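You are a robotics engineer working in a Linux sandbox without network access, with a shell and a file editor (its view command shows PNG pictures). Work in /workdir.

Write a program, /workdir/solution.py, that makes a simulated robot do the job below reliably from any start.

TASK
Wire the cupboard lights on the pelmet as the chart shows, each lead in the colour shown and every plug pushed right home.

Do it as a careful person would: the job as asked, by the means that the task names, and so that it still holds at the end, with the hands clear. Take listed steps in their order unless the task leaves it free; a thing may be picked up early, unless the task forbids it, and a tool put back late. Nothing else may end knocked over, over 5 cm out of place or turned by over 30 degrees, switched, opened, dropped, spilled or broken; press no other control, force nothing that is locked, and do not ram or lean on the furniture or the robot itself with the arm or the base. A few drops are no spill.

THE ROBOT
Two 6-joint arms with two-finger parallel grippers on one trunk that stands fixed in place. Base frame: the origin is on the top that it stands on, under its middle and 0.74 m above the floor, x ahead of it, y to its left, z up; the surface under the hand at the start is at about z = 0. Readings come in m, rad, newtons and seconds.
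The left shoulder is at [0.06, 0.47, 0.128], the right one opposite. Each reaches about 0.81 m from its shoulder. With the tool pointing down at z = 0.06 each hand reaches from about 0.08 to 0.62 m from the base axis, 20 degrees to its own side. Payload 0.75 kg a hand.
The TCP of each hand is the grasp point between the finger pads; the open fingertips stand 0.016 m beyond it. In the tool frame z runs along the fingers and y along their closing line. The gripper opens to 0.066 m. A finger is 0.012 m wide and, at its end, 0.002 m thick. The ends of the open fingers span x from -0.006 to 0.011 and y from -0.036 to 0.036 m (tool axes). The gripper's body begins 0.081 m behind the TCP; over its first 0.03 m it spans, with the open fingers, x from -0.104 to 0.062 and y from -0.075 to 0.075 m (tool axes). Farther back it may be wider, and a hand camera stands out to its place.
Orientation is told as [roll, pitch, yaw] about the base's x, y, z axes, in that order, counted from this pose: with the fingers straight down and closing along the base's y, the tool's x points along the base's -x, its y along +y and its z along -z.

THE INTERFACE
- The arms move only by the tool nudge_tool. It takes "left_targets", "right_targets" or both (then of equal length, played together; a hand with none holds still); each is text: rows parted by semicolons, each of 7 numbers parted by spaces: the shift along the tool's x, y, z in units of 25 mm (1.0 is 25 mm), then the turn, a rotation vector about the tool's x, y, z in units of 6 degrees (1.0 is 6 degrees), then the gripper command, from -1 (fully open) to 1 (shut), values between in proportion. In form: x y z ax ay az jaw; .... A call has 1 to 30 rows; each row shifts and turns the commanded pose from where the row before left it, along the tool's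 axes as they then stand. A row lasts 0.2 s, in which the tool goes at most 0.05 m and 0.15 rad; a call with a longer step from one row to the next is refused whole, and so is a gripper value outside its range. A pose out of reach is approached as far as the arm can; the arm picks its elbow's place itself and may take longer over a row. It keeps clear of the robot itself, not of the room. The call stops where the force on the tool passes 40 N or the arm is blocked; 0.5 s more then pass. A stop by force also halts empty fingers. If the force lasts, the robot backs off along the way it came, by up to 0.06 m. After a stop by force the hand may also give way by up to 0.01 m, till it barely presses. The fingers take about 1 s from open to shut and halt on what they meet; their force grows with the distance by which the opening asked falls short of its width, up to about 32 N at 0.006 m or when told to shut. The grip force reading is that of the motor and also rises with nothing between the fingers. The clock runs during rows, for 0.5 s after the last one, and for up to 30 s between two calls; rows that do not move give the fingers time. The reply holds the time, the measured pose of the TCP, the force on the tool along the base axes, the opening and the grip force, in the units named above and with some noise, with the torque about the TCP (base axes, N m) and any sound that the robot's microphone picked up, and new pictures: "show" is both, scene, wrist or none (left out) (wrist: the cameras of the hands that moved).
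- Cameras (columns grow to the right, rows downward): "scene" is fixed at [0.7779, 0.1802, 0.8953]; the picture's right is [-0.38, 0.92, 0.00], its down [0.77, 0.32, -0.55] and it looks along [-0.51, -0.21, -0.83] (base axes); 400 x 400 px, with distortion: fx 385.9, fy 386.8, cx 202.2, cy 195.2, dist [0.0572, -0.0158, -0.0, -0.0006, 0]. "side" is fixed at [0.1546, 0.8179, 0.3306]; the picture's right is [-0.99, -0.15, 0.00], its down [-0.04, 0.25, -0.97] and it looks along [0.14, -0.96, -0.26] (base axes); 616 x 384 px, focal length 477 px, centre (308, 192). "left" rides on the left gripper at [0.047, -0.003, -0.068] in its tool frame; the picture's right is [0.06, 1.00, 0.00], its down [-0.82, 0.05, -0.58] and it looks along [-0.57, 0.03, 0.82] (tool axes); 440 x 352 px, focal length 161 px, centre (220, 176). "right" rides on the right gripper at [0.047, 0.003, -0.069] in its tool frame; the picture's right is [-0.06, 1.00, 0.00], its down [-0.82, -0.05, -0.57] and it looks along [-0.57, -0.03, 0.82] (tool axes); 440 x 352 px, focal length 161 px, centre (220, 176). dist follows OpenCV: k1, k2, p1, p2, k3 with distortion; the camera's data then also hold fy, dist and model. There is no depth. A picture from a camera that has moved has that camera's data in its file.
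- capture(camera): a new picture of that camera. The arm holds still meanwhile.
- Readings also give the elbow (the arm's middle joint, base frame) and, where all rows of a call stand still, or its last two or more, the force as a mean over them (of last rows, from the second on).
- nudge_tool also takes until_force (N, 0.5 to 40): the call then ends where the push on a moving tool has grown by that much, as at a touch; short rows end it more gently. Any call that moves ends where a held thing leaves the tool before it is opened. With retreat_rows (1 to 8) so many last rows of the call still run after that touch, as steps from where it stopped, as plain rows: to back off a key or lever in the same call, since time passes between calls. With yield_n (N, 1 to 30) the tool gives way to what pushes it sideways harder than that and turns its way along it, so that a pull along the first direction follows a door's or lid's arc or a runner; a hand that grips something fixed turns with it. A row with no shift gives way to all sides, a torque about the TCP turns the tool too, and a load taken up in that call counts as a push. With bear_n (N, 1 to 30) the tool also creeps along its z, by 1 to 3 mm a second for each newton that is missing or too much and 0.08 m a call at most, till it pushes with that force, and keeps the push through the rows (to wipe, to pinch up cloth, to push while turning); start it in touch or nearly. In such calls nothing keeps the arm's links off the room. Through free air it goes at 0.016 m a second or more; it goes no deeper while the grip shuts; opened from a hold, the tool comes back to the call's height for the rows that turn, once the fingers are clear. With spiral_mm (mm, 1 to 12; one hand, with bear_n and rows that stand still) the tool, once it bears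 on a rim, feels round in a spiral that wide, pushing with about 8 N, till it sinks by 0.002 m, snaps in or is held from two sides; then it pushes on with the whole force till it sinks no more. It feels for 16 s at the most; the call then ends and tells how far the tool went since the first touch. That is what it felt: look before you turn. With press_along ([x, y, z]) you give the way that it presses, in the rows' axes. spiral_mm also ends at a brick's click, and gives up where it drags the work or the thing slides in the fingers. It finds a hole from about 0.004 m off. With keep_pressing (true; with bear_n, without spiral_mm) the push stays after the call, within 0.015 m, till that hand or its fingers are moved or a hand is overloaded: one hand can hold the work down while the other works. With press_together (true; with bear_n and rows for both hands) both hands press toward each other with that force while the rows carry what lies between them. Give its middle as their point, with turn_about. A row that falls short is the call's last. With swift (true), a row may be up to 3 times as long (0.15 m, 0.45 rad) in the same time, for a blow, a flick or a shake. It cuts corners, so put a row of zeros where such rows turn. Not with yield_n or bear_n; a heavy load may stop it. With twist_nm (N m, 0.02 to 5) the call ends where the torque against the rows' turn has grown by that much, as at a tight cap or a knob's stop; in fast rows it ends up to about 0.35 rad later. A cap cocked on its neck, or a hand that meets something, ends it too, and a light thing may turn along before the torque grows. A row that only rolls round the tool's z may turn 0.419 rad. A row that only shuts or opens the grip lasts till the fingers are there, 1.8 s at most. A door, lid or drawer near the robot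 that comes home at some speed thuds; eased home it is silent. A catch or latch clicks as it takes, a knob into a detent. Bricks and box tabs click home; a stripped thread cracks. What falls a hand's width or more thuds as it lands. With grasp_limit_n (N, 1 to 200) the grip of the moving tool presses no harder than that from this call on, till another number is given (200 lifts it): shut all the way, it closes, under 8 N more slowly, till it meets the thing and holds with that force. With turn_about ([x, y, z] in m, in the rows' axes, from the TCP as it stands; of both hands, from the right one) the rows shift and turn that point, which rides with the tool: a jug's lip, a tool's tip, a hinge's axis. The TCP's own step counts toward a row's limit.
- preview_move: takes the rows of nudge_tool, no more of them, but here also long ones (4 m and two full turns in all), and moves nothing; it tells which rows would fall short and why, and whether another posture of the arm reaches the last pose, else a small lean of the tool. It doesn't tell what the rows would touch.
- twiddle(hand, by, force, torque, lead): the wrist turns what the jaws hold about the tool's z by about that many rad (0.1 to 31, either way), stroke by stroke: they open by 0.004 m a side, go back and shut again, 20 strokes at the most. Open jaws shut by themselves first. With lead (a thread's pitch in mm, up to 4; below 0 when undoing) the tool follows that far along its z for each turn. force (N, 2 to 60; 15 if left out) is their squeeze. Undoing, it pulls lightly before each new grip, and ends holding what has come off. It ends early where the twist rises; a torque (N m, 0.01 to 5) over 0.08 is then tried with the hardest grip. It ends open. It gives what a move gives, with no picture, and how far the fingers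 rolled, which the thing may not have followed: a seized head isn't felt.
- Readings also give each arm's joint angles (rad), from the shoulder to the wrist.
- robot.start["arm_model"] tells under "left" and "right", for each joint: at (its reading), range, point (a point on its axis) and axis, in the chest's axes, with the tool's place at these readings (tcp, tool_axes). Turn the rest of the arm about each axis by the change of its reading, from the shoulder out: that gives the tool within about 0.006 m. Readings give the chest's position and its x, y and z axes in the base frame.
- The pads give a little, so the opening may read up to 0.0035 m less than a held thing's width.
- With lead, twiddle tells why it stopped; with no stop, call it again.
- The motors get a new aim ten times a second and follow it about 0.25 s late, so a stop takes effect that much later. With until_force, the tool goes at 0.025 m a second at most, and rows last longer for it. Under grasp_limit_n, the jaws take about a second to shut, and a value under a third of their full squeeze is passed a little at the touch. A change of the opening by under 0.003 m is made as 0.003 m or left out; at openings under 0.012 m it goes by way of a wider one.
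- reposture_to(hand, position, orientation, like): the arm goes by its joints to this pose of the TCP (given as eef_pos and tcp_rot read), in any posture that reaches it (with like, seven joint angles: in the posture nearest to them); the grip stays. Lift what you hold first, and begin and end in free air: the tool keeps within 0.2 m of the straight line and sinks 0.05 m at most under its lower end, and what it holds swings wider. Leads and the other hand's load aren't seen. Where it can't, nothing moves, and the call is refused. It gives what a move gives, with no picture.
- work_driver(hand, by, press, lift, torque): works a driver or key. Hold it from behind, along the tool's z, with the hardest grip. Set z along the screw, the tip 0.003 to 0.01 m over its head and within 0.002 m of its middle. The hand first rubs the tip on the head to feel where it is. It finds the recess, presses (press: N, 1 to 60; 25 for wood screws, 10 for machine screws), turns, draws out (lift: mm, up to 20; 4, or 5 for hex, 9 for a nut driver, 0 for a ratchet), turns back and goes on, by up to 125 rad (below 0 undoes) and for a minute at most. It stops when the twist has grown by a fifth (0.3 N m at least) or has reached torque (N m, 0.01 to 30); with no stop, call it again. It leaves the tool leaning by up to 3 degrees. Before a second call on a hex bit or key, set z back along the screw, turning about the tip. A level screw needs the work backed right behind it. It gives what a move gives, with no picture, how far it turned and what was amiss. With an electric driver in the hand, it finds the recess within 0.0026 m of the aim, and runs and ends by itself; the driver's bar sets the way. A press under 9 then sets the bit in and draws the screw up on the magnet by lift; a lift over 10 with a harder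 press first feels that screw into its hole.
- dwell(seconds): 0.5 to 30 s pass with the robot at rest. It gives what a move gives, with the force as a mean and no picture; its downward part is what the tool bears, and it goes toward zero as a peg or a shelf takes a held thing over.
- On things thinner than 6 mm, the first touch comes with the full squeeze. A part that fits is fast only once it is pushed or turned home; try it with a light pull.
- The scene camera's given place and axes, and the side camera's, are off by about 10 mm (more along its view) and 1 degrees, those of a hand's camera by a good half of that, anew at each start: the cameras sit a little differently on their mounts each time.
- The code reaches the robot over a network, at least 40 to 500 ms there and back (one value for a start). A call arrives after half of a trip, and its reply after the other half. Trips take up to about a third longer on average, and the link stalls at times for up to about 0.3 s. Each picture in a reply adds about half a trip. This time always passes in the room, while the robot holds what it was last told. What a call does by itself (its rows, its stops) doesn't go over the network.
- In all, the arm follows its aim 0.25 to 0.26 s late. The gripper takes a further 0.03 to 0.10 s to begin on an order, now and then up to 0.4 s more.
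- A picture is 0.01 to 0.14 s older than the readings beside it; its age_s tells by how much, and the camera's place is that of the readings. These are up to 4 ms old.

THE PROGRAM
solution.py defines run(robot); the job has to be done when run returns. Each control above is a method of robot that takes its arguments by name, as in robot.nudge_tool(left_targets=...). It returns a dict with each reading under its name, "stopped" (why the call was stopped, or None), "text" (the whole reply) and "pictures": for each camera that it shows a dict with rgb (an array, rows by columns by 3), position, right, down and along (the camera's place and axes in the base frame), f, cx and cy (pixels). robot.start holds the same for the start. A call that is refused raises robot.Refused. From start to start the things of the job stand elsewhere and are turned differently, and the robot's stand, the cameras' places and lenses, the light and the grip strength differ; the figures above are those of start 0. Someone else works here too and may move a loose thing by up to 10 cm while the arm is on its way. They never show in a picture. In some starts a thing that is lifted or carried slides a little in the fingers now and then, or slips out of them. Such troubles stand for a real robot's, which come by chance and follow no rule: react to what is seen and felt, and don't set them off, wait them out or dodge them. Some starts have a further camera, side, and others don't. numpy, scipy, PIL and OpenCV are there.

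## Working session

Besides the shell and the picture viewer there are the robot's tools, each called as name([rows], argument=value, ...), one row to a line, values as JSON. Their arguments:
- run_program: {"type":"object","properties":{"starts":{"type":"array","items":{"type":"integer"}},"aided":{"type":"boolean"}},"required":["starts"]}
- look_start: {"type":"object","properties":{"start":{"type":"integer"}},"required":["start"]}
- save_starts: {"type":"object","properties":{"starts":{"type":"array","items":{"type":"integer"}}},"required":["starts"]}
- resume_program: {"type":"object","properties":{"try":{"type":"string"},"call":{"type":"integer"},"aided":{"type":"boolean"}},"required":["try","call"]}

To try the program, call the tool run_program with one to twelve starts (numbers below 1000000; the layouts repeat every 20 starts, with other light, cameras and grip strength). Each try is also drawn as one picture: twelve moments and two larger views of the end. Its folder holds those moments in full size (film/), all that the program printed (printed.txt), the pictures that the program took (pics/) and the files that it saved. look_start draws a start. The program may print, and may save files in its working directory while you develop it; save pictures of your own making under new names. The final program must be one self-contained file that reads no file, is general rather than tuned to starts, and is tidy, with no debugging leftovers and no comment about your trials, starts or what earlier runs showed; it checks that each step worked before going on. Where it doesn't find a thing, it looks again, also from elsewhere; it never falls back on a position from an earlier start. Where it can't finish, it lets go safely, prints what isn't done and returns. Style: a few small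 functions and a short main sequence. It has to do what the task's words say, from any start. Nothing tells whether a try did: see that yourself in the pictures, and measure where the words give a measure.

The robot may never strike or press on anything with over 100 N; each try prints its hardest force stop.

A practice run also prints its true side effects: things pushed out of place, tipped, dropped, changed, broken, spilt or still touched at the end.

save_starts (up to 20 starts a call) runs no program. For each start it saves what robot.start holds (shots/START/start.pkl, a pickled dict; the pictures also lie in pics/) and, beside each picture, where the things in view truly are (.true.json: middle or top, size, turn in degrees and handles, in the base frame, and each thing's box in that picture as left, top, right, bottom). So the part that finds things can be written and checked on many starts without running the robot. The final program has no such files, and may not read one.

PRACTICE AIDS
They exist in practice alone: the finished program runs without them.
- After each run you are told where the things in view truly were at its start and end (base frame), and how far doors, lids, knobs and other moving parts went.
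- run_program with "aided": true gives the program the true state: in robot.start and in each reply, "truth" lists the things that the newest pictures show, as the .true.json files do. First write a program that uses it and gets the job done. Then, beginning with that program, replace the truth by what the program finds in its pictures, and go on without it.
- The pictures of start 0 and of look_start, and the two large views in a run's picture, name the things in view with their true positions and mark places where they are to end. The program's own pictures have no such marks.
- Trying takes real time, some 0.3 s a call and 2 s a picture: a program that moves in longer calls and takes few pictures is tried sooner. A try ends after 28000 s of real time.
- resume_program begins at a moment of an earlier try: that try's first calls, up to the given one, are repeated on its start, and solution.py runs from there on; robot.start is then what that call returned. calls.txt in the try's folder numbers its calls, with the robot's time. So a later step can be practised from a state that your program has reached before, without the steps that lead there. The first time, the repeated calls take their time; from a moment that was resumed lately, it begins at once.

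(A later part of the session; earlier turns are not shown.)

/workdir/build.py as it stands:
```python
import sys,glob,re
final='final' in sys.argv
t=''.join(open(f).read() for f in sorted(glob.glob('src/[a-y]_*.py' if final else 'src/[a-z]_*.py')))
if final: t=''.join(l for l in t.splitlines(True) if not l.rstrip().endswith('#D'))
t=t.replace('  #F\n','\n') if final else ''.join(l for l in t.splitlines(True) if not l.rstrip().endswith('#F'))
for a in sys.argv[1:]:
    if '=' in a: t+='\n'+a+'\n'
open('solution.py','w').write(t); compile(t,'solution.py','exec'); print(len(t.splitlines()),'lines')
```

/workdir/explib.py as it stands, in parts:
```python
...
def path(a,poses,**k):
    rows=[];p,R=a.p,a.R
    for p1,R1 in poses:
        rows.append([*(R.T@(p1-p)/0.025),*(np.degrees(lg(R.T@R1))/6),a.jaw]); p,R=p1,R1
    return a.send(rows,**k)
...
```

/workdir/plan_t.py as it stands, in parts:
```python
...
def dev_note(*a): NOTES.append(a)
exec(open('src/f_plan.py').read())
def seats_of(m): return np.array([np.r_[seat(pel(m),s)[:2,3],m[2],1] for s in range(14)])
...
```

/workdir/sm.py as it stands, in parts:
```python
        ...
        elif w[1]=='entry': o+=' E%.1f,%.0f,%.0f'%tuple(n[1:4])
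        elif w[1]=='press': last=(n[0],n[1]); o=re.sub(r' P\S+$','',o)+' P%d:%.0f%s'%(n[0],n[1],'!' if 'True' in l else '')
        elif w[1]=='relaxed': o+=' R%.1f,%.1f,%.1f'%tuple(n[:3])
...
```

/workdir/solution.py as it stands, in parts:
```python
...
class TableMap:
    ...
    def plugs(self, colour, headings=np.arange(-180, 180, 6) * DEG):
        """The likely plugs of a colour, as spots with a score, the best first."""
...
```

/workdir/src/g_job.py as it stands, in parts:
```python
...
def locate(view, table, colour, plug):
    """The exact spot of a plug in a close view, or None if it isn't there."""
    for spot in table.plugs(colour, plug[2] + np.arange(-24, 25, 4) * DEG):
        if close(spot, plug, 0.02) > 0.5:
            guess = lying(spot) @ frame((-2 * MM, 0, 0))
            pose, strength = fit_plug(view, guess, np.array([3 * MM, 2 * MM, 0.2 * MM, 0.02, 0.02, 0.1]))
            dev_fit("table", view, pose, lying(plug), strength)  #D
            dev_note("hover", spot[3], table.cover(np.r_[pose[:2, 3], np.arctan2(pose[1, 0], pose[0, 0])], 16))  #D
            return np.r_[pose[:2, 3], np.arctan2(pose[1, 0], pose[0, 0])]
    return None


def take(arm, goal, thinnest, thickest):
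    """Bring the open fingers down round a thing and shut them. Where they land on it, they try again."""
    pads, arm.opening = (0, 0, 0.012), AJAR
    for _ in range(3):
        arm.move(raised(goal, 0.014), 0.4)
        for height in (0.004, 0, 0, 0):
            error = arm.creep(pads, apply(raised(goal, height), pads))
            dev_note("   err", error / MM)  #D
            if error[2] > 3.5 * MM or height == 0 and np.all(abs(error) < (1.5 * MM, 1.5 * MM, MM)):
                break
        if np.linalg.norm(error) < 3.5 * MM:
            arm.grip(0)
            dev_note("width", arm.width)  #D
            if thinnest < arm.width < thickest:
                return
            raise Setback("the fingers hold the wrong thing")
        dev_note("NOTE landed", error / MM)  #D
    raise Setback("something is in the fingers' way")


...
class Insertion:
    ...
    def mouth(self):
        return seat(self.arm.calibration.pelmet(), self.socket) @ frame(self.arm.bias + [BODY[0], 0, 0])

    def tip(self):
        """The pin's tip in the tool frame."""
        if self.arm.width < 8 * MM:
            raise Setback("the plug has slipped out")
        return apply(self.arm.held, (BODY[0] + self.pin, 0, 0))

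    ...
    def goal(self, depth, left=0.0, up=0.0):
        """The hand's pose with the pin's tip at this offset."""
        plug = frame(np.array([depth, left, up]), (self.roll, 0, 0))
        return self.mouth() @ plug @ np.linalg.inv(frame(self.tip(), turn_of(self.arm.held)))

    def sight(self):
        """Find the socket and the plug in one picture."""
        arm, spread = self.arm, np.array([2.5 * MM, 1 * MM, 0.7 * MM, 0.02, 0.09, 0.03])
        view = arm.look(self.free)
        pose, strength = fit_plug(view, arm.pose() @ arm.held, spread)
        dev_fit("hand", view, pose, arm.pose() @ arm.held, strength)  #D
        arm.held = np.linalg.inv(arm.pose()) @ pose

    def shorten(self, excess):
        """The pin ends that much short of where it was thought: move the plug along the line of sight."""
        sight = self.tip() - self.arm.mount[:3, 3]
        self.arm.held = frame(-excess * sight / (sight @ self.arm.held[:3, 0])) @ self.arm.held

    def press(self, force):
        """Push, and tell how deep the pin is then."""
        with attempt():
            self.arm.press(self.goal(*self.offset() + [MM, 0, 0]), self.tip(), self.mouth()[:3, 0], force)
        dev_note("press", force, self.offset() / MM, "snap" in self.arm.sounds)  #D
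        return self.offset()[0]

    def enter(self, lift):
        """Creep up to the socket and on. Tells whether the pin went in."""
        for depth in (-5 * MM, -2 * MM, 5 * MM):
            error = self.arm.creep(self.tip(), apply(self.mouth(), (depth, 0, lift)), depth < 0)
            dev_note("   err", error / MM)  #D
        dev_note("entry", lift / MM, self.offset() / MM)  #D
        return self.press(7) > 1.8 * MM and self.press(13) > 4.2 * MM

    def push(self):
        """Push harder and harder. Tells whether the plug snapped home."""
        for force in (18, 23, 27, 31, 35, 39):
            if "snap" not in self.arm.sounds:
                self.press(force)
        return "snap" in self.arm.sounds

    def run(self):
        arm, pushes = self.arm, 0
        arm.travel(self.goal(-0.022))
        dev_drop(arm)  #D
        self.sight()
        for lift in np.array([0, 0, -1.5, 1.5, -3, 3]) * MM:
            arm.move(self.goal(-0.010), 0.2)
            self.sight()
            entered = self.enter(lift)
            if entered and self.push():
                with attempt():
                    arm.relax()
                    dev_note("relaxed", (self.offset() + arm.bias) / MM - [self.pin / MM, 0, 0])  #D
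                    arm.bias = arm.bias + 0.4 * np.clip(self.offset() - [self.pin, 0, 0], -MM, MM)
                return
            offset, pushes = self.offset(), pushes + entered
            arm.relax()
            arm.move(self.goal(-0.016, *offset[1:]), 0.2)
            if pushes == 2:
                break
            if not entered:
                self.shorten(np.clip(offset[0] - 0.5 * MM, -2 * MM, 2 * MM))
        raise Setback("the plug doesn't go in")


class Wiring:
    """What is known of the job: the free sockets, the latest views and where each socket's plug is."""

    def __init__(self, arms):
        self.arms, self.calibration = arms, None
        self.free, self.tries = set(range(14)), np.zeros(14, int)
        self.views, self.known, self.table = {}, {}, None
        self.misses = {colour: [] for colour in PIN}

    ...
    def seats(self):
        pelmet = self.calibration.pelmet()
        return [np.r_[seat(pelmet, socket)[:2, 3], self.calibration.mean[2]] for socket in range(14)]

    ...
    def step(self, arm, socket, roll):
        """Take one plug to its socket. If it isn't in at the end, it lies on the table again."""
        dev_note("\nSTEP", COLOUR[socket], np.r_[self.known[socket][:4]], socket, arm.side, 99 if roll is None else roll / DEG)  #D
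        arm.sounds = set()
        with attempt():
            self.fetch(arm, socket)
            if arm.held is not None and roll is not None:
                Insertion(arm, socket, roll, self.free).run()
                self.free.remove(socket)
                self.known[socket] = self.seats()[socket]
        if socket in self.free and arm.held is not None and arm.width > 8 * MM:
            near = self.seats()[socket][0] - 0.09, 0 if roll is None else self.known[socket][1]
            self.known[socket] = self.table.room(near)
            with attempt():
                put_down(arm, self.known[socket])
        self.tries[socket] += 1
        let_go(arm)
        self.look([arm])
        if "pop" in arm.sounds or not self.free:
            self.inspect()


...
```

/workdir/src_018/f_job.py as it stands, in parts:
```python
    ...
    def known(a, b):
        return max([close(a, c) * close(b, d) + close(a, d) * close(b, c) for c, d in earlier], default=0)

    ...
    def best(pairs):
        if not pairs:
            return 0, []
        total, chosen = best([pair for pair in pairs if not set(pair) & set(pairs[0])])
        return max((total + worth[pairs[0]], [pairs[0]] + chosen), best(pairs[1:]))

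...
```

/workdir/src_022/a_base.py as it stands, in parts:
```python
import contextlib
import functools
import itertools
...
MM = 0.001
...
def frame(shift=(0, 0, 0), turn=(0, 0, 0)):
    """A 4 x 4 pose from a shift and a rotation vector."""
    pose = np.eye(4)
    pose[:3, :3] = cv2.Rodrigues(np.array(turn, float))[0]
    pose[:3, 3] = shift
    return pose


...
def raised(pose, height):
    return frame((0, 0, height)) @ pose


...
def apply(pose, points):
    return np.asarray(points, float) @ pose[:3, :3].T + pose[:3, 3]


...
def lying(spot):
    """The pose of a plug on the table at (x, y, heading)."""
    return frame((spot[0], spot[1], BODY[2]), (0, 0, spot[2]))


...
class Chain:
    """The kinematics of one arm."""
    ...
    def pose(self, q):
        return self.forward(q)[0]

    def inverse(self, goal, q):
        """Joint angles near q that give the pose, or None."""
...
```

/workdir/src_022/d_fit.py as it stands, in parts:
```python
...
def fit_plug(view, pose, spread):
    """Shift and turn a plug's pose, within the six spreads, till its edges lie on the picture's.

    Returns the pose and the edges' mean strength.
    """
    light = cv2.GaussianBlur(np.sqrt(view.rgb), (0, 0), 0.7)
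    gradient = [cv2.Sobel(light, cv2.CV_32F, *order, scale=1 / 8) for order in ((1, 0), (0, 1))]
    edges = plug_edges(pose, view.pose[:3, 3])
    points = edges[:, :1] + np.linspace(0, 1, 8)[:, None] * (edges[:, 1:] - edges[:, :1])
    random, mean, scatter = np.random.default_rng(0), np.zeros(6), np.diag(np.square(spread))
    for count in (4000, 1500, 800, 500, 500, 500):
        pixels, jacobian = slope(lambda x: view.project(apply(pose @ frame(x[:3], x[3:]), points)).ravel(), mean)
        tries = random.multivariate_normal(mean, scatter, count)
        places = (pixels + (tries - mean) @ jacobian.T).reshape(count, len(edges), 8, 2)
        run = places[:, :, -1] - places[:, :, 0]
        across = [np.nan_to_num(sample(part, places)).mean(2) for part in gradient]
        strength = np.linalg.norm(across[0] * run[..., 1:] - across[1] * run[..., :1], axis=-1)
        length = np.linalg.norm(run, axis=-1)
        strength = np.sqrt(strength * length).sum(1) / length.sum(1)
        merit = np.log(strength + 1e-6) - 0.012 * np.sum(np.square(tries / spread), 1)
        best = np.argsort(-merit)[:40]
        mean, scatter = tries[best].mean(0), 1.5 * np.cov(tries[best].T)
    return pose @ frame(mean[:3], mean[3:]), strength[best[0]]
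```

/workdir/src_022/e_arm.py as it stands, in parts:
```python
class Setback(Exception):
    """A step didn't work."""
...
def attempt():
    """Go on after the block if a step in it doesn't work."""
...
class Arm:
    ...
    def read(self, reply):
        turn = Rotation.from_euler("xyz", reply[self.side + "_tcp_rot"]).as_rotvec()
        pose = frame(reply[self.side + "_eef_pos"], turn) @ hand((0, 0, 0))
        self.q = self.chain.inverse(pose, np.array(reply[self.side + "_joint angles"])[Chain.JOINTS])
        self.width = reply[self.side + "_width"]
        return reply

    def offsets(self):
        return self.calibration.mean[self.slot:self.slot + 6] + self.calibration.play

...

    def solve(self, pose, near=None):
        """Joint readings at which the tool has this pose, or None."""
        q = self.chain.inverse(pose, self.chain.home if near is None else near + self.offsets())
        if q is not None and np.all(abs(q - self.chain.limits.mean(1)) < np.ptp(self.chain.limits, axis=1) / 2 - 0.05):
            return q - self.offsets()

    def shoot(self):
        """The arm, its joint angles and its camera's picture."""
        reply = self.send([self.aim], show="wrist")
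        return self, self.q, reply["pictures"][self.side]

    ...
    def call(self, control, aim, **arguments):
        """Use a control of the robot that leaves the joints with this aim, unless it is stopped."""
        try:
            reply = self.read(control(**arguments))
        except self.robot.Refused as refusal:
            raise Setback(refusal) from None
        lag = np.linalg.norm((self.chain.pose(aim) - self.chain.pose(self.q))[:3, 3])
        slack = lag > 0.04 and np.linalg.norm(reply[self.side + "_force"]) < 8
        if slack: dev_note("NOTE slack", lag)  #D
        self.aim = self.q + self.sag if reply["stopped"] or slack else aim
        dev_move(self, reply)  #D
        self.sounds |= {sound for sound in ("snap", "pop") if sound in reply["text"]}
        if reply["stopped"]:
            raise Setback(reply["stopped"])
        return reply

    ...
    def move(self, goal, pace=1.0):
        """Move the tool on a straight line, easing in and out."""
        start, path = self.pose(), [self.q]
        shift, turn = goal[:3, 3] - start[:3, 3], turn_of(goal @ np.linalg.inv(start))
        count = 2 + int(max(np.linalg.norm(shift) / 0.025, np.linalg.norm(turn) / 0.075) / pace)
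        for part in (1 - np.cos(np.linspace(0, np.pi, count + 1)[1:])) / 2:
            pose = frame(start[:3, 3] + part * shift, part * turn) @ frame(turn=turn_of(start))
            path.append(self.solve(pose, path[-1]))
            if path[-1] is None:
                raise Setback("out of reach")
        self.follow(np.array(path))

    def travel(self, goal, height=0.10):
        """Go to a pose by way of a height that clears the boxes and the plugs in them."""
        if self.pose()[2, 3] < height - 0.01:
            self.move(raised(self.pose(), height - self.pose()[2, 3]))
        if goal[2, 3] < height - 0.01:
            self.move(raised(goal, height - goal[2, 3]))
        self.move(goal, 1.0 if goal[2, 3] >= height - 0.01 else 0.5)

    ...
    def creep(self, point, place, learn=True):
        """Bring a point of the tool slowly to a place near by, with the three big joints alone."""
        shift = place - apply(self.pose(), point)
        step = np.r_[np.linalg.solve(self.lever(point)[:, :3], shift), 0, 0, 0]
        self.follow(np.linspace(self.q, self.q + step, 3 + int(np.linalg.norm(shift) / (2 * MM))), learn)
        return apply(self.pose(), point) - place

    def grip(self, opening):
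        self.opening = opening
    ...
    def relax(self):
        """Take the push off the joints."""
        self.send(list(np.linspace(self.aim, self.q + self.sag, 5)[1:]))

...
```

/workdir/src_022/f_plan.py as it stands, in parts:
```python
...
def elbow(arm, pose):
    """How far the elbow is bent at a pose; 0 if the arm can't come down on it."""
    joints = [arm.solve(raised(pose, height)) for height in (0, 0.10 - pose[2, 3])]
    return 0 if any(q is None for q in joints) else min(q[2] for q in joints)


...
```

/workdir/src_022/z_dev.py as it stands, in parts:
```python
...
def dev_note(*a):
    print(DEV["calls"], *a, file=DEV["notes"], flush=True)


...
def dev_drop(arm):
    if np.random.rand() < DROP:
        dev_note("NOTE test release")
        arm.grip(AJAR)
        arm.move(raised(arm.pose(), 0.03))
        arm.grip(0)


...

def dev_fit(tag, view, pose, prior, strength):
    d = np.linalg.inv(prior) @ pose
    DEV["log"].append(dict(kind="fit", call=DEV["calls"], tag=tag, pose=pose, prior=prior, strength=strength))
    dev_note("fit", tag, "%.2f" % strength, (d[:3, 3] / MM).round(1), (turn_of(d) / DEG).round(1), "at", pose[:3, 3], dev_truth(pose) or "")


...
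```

run_program(starts=[56,50], aided=true)

```text
start 56: the program ran to its end; ended at 452 s after 215 calls; force stops 0; side effects: none; picture: runs/023_start56/film.png
truly, at the start (base frame, m): red lead middle [0.28, 0.334, 0.003]; red plug middle [0.393, 0.371, 0.007], turned -85.0 degrees; red plug middle [0.398, 0.316, 0.007], turned -85.0 degrees; blue lead middle [0.236, 0.237, 0.003]; blue plug middle [0.355, 0.265, 0.007], turned -90.0 degrees; blue plug middle [0.355, 0.209, 0.007], turned -90.0 degrees; red lead middle [0.234, 0.088, 0.003]; red plug middle [0.347, 0.127, 0.007], turned -84.0 degrees; red plug middle [0.351, 0.072, 0.007], turned -87.0 degrees; white lead middle [0.248, 0.019, 0.004]; white plug middle [0.368, 0.017, 0.007], turned -103.0 degrees; white plug middle [0.356, -0.037, 0.007], turned -106.0 degrees; white lead middle [0.292, -0.073, 0.003]; white plug middle [0.412, -0.089, 0.007], turned -111.0 degrees; white plug middle [0.392, -0.142, 0.007], turned -111.0 degrees; blue lead middle [0.167, -0.175, 0.003]
truly, at the end (base frame, m): red lead middle [0.337, 0.275, 0.018]; red plug middle [0.452, 0.314, 0.034], turned -90.0 degrees; red plug middle [0.452, 0.248, 0.034], turned -90.0 degrees; blue lead middle [0.217, 0.239, 0.003]; blue plug middle [0.355, 0.265, 0.007], turned -90.0 degrees; blue plug middle [0.312, 0.183, 0.007], turned -93.0 degrees; red lead middle [0.305, 0.188, 0.01]; red plug middle [0.452, 0.212, 0.034], turned -90.0 degrees; red plug middle [0.355, 0.072, 0.007], turned -123.0 degrees; white lead middle [0.248, 0.02, 0.003]; white plug middle [0.368, 0.017, 0.007], turned -103.0 degrees; white plug middle [0.356, -0.037, 0.007], turned -106.0 degrees; white lead middle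 [0.292, -0.073, 0.003]; white plug middle [0.412, -0.089, 0.007], turned -111.0 degrees; white plug middle [0.392, -0.142, 0.007], turned -111.0 degrees; blue lead middle [0.167, -0.175, 0.003]
2 snap [0.452, 0.212, 0.034] -89.0 hand 10.5
2 after 20 [0.452, 0.212, 0.034] -90.0 hand 10.6
2 pressing [0.452, 0.212, 0.034] -90.0 hand 12.1
2 after 32 [0.452, 0.212, 0.034] -90.0 hand 12.1
2 free [0.452, 0.212, 0.034] -90.0
1 snap [0.45, 0.248, 0.033] -90.0 hand 9.6
1 after 20 [0.451, 0.248, 0.033] -90.0 hand 10.9
1 pressing [0.452, 0.248, 0.034] -90.0 hand 12.6
1 after 32 [0.452, 0.248, 0.034] -90.0 hand 12.7
1 free [0.452, 0.248, 0.034] -90.0
0 snap [0.451, 0.314, 0.033] -90.0 hand 10.3
0 after 20 [0.452, 0.314, 0.034] -90.0 hand 11.2
0 pressing [0.452, 0.314, 0.034] -90.0 hand 13.2
0 after 32 [0.452, 0.314, 0.034] -90.0 hand 13.3
0 free [0.452, 0.314, 0.034] -90.0
calls 215 robot s 452 real s 761

start 50: the program ran to its end; ended at 431 s after 222 calls; force stops 2, the hardest at 40 N; side effects: none; picture: runs/023_start50/film.png
truly, at the start (base frame, m): red lead middle [0.28, 0.411, 0.003]; red plug middle [0.399, 0.408, 0.007], turned -105.0 degrees; red plug middle [0.384, 0.354, 0.007], turned -105.0 degrees; blue lead middle [0.234, 0.249, 0.003]; blue plug middle [0.338, 0.311, 0.007], turned -73.0 degrees; blue plug middle [0.355, 0.258, 0.007], turned -73.0 degrees; red lead middle [0.289, 0.168, 0.003]; red plug middle [0.408, 0.178, 0.007], turned -99.0 degrees; red plug middle [0.4, 0.123, 0.007], turned -99.0 degrees; white lead middle [0.292, 0.057, 0.004]; white plug middle [0.413, 0.067, 0.007], turned -98.0 degrees; white plug middle [0.405, 0.012, 0.007], turned -98.0 degrees; white lead middle [0.278, -0.011, 0.003]; white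 plug middle [0.389, -0.06, 0.007], turned -127.0 degrees; white plug middle [0.356, -0.105, 0.007], turned -127.0 degrees; blue lead middle [0.296, -0.246, 0.003]
truly, at the end (base frame, m): red lead middle [0.337, 0.325, 0.016]; red plug middle [0.452, 0.364, 0.034], turned -90.0 degrees; red plug middle [0.451, 0.298, 0.033], turned -90.0 degrees; blue lead middle [0.208, 0.253, 0.003]; blue plug middle [0.338, 0.311, 0.007], turned -73.0 degrees; blue plug middle [0.31, 0.212, 0.007], turned -85.0 degrees; red lead middle [0.317, 0.217, 0.01]; red plug middle [0.452, 0.262, 0.034], turned -90.0 degrees; red plug middle [0.4, 0.123, 0.007], turned -107.0 degrees; white lead middle [0.292, 0.057, 0.004]; white plug middle [0.413, 0.067, 0.007], turned -98.0 degrees; white plug middle [0.405, 0.012, 0.007], turned -98.0 degrees; white lead middle [0.278, -0.011, 0.003]; white plug middle [0.389, -0.06, 0.007], turned -127.0 degrees; white plug middle [0.356, -0.105, 0.007], turned -127.0 degrees; blue lead middle [0.296, -0.246, 0.003]
2 snap [0.451, 0.262, 0.033] -90.0 hand 10.7
2 after 20 [0.451, 0.262, 0.033] -90.0 hand 10.8
2 pressing [0.452, 0.262, 0.034] -90.0 hand 11.9
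2 after 32 [0.452, 0.262, 0.034] -90.0 hand 11.9
2 free [0.452, 0.262, 0.034] -90.0
1 snap [0.451, 0.298, 0.033] -89.0 hand 10.1
1 after 20 [0.451, 0.298, 0.033] -89.0 hand 10.1
1 pressing [0.452, 0.298, 0.033] -90.0 hand 10.5
1 after 32 [0.452, 0.298, 0.033] -90.0 hand 10.4
1 free [0.452, 0.298, 0.033] -90.0
0 snap [0.451, 0.364, 0.033] -90.0 hand 10.2
0 after 20 [0.451, 0.364, 0.033] -90.0 hand 10.2
0 pressing [0.452, 0.364, 0.033] -90.0 hand 10.5
0 after 32 [0.452, 0.364, 0.034] -90.0 hand 10.5
0 free [0.452, 0.364, 0.034] -90.0
calls 222 robot s 431 real s 745
```

```bash
cd /workdir && python - <<'E'
def sub(f,a,b):
    t=open(f).read(); assert t.count(a)==1,(f,a,t.count(a)); open(f,'w').write(t.replace(a,b))
def cut(f,a,b,new):
    t=open(f).read(); i=t.index(a); j=t.index(b,i); open(f,'w').write(t[:i]+new+t[j:])
sub('src/a_base.py','import contextlib\n','''"""Wire the cupboard lights on the pelmet as the chart shows.

The hand cameras find the row of sockets, which also tells the arms' own errors, and map the leads
on the table. Then plug after plug is picked, sighted against its socket and pushed home, in the
order that keeps wired cables off the loose plugs. At the end the sockets are looked over.
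"""
import contextlib
''')
f='src/d_fit.py'
sub(f,'''    """Shift and turn a plug's pose, within the six spreads, till its edges lie on the picture's.

    Returns the pose and the edges' mean strength.
    """
''','''    """A plug's pose, shifted and turned within the six spreads till its edges lie on the picture's."""
''')
sub(f,"    return pose @ frame(mean[:3], mean[3:]), strength[best[0]]\n","    dev_fit(view, pose @ frame(mean[:3], mean[3:]), pose, strength[best[0]], spread)  #D\n    return pose @ frame(mean[:3], mean[3:])\n")
sub('src/z_dev.py','def dev_fit(tag, view, pose, prior, strength):\n','def dev_fit(view, pose, prior, strength, spread):\n    tag = "table" if spread[0] > 2.8 * MM else "hand"\n')
f='src/e_arm.py'
sub(f,'''        self.q = self.chain.inverse(pose, np.array(reply[self.side + "_joint angles"])[Chain.JOINTS])
        self.width = reply[self.side + "_width"]
''','''        rough = np.array(reply[self.side + "_joint angles"])[Chain.JOINTS]
        exact = self.chain.inverse(pose, rough)
        self.q, self.width = rough if exact is None else exact, reply[self.side + "_width"]
''')
cut(f,"    def solve(self","    def shoot(",'''    def solve(self, pose, near=None):
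        """Joint readings at which the tool truly has this pose."""
        q = self.chain.inverse(pose, self.chain.home if near is None else near + self.offsets())
        if q is None or min(*q - self.chain.limits[:, 0], *self.chain.limits[:, 1] - q) < 0.05:
            raise Setback("out of reach")
        return q - self.offsets()

''')
sub(f,'''            if path[-1] is None:
                raise Setback("out of reach")
''','')
sub(f,'''        lag = np.linalg.norm(''','''        # Far from its aim without any force: the robot has dropped that aim.
        lag = np.linalg.norm(''')
sub(f,'''        return apply(self.pose(), point) - place

''','''
''')
sub('src/f_plan.py','''    joints = [arm.solve(raised(pose, height)) for height in (0, 0.10 - pose[2, 3])]
    return 0 if any(q is None for q in joints) else min(q[2] for q in joints)
''','''    try:
        return min(arm.solve(raised(pose, height))[2] for height in (0, 0.10 - pose[2, 3]))
    except Setback:
        return 0
''')
f='src/g_job.py'
sub(f,'''            pose, strength = fit_plug(view, guess, np.array([3 * MM, 2 * MM, 0.2 * MM, 0.02, 0.02, 0.1]))
            dev_fit("table", view, pose, lying(plug), strength)  #D
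''','''            pose = fit_plug(view, guess, np.array([3 * MM, 2 * MM, 0.2 * MM, 0.02, 0.02, 0.1]))
''')
sub(f,'''            error = arm.creep(pads, apply(raised(goal, height), pads))
''','''            place = apply(raised(goal, height), pads)
            arm.creep(pads, place)
            error = apply(arm.pose(), pads) - place
''')
sub(f,'''        pose, strength = fit_plug(view, arm.pose() @ arm.held, spread)
        dev_fit("hand", view, pose, arm.pose() @ arm.held, strength)  #D
        arm.held = np.linalg.inv(arm.pose()) @ pose
''','''        arm.held = np.linalg.inv(arm.pose()) @ fit_plug(view, arm.pose() @ arm.held, spread)
''')
sub(f,'''            error = self.arm.creep(self.tip(), apply(self.mouth(), (depth, 0, lift)), depth < 0)
            dev_note("   err", error / MM)  #D
''','''            self.arm.creep(self.tip(), apply(self.mouth(), (depth, 0, lift)), depth < 0)
''')
cut(f,"    def push(self)","class Wiring",'''    def push(self):
        """Push harder and harder till the plug snaps in, then the last bit home. Tells whether it snapped."""
        force = 13
        while "snap" not in self.arm.sounds:
            force += 4.5
            if force > 40:
                return False
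            self.press(force)
        with attempt():
            self.arm.relax()
            dev_note("relaxed", (self.offset() + self.arm.bias) / MM - [self.pin / MM, 0, 0])  #D
            self.arm.bias += 0.4 * np.clip(self.offset() - [self.pin, 0, 0], -MM, MM)
            self.press(max(force + 2, 31))
        return True

    def run(self):
        arm, pushes = self.arm, 0
        arm.travel(self.goal(-0.022))
        dev_drop(arm)  #D
        self.sight()
        for lift in np.array([0, 0, -1.5, 1.5, -3, 3]) * MM:
            arm.move(self.goal(-0.010), 0.2)
            self.sight()
            entered = self.enter(lift)
            if entered and self.push():
                return
            offset, pushes = self.offset(), pushes + entered
            arm.relax()
            arm.move(self.goal(-0.016, *offset[1:]), 0.2)
            if pushes == 2:
                break
            if not entered:
                self.shorten(np.clip(offset[0] - 0.5 * MM, -2 * MM, 2 * MM))
        raise Setback("the plug doesn't go in")


''')
sub(f,'''                self.free.remove(socket)
                self.known[socket] = self.seats()[socket]
''','''                self.free.remove(socket)
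                del self.known[socket]
''')
sub('sm.py',"elif w[1]=='press': last=(n[0],n[1]); o=","elif w[1]=='press' and ' R' in o: o+=' F%.0f'%n[1]\n        elif w[1]=='press': last=(n[0],n[1]); o=")
E
python build.py final && awk 'length>120{print FILENAME": "FNR": "length}' solution.py; sed -n '/^def park/,$p' solution.py | sed -n '/^class Wiring/,$p'
```

```text
1027 lines
class Wiring:
    """What is known of the job: the free sockets, the latest views and where each socket's plug is."""

    def __init__(self, arms):
        self.arms, self.calibration = arms, None
        self.free, self.tries = set(range(14)), np.zeros(14, int)
        self.views, self.known, self.table = {}, {}, None
        self.misses = {colour: [] for colour in PIN}

    def begin(self):
        for arm in self.arms:
            arm.reposture(hand((0.25, 0.38 * arm.outward, 0.22)))
        self.calibration = calibrate(self.arms)
        for arm in self.arms:
            arm.calibration = self.calibration
        self.look(self.arms)

    def look(self, arms, shift=0.0):
        for view in itertools.chain(*self.views.values()):
            view.worth = 1e-4
        for arm in arms:
            self.views[arm] = survey(arm, self.free, shift)

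    def inspect(self):
        """Look along the sockets for plugs that have come out again."""
        shots = front_shots(self.arms, self.calibration.mean[0] - 0.45)
        empty = [socket for shot in shots for socket in self.calibration.update(*shot, range(14))[1]]
        self.free |= {socket for socket in empty if empty.count(socket) > 1}
        if self.free:
            self.look(self.arms)

    def seats(self):
        pelmet = self.calibration.pelmet()
        return [np.r_[seat(pelmet, socket)[:2, 3], self.calibration.mean[2]] for socket in range(14)]

    def find(self):
        """The loose plugs in the latest views, by their sockets."""
        views, found = list(itertools.chain(*self.views.values())), {}
        self.table = TableMap(views, self.calibration.pelmet(), set(range(14)) - self.free)
        for colour in PIN:
            found.update(identify(self.table, colour, self.seats(), self.free, self.known, self.misses[colour]))
        self.known.update(found)
        return found

    def choose(self):
        """The next move as (arm, socket, roll). Where plugs are missing, it looks again from elsewhere."""
        found = self.find()
        for shift in (0.04, -0.04, 0.07):
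            if len(found) < len(self.free):
                self.look(self.arms, shift)
                found = self.find()
            costs = Order(self.seats(), self.known).costs(frozenset(self.free))
            for socket, plug in found.items():
                costs[socket] += 0.3 * max(self.tries[socket] - 1, 0) - 0.3 * plug[0]
                costs[socket] += 0.04 * (PARTNER[socket] in self.free)
            for socket in sorted(found, key=costs.get):
                arm, roll = reach(self.arms, self.calibration.pelmet(), found[socket], socket)
                if arm and self.tries[socket] < 10:
                    return arm, socket, roll
        raise Setback("no further plug can be found and reached")

    def fetch(self, arm, socket):
        """Take a socket's plug into the hand; where something is in the fingers' way, draw it clear instead."""
        colour, plug, tries = COLOUR[socket], self.known[socket], self.tries[socket]
        with attempt():
            if cramped(self.calibration.pelmet(), plug):
                raise Setback("the plug lies too near the pelmet")
            view, table = hover(arm, lying(plug) @ GRIP, self.free)
            plug = locate(view, table, colour, plug)
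            if plug is not None:
                self.known[socket] = plug
                pick(arm, plug)
                # Near the pelmet, wired cables are off the table: the fingers catch them from farther aside.
                span = 16 if self.calibration.mean[0] - plug[0] < 0.1 else 7
                if table.cover(plug, span) < 0.25 or tries % 3 == 2:
                    return
        if plug is None or arm.width < 8 * MM:
            self.misses[colour].append(self.known.pop(socket))
            raise Setback("the plug isn't there")
        let_go(arm)
        self.known[socket] = tow(arm, self.table, colour, plug, self.free, 3 + 4 * (tries % 4))

    def step(self, arm, socket, roll):
        """Take one plug to its socket. If it isn't in at the end, it lies on the table again."""
        arm.sounds = set()
        with attempt():
            self.fetch(arm, socket)
            if arm.held is not None and roll is not None:
                Insertion(arm, socket, roll, self.free).run()
                self.free.remove(socket)
                del self.known[socket]
        if socket in self.free and arm.held is not None and arm.width > 8 * MM:
            near = self.seats()[socket][0] - 0.09, 0 if roll is None else self.known[socket][1]
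            self.known[socket] = self.table.room(near)
            with attempt():
                put_down(arm, self.known[socket])
        self.tries[socket] += 1
        let_go(arm)
        self.look([arm])
        if "pop" in arm.sounds or not self.free:
            self.inspect()


def run(robot):
    wiring = Wiring([Arm(robot, side) for side in ("left", "right")])
    with attempt():
        wiring.begin()
        while wiring.free:
            wiring.step(*wiring.choose())
    for colour, *sockets in CHART:
        if wiring.free & set(sockets):
            print(f"Not done: the {colour} lead between sockets {sockets[0] + 1} and {sockets[1] + 1} from the left.")
```

```bash
cd /workdir && python build.py final && cp solution.py final_v1.py && python build.py && cat > chk.sh <<'E'
python sm.py -b "$@" | grep -v "CAL" | sed 's/<INSPECT \[0,0,0,0,0,0,0,0,0,0,0,0,0,0\] free \[\]>/INSP-OK/' | sed -E 's/ E[-0-9.,]+ P(13|17|18|22|26|27|31):[0-9]+! R[-0-9.,]+( \[[0-9]+ force on the to\])? F[0-9]+/ ok/' | grep -v -E "^[0-9]+ [rwb]\([-0-9,]+\)>[0-9]+[lr][0-9]+( [ck]0.[0-9]+)*( E[-0-9.,]+ P7:-?[0-9]+)? ok( INSP-OK)?$" | cut -c1-220
for r in "$@"; do grep -c "INSPECT \[0, 0, 0, 0, 0, 0, 0, 0, 0, 0, 0, 0, 0, 0\] free \[\]" runs/$r/notes.txt; done | xargs
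E
```

```text
1027 lines
1139 lines
```

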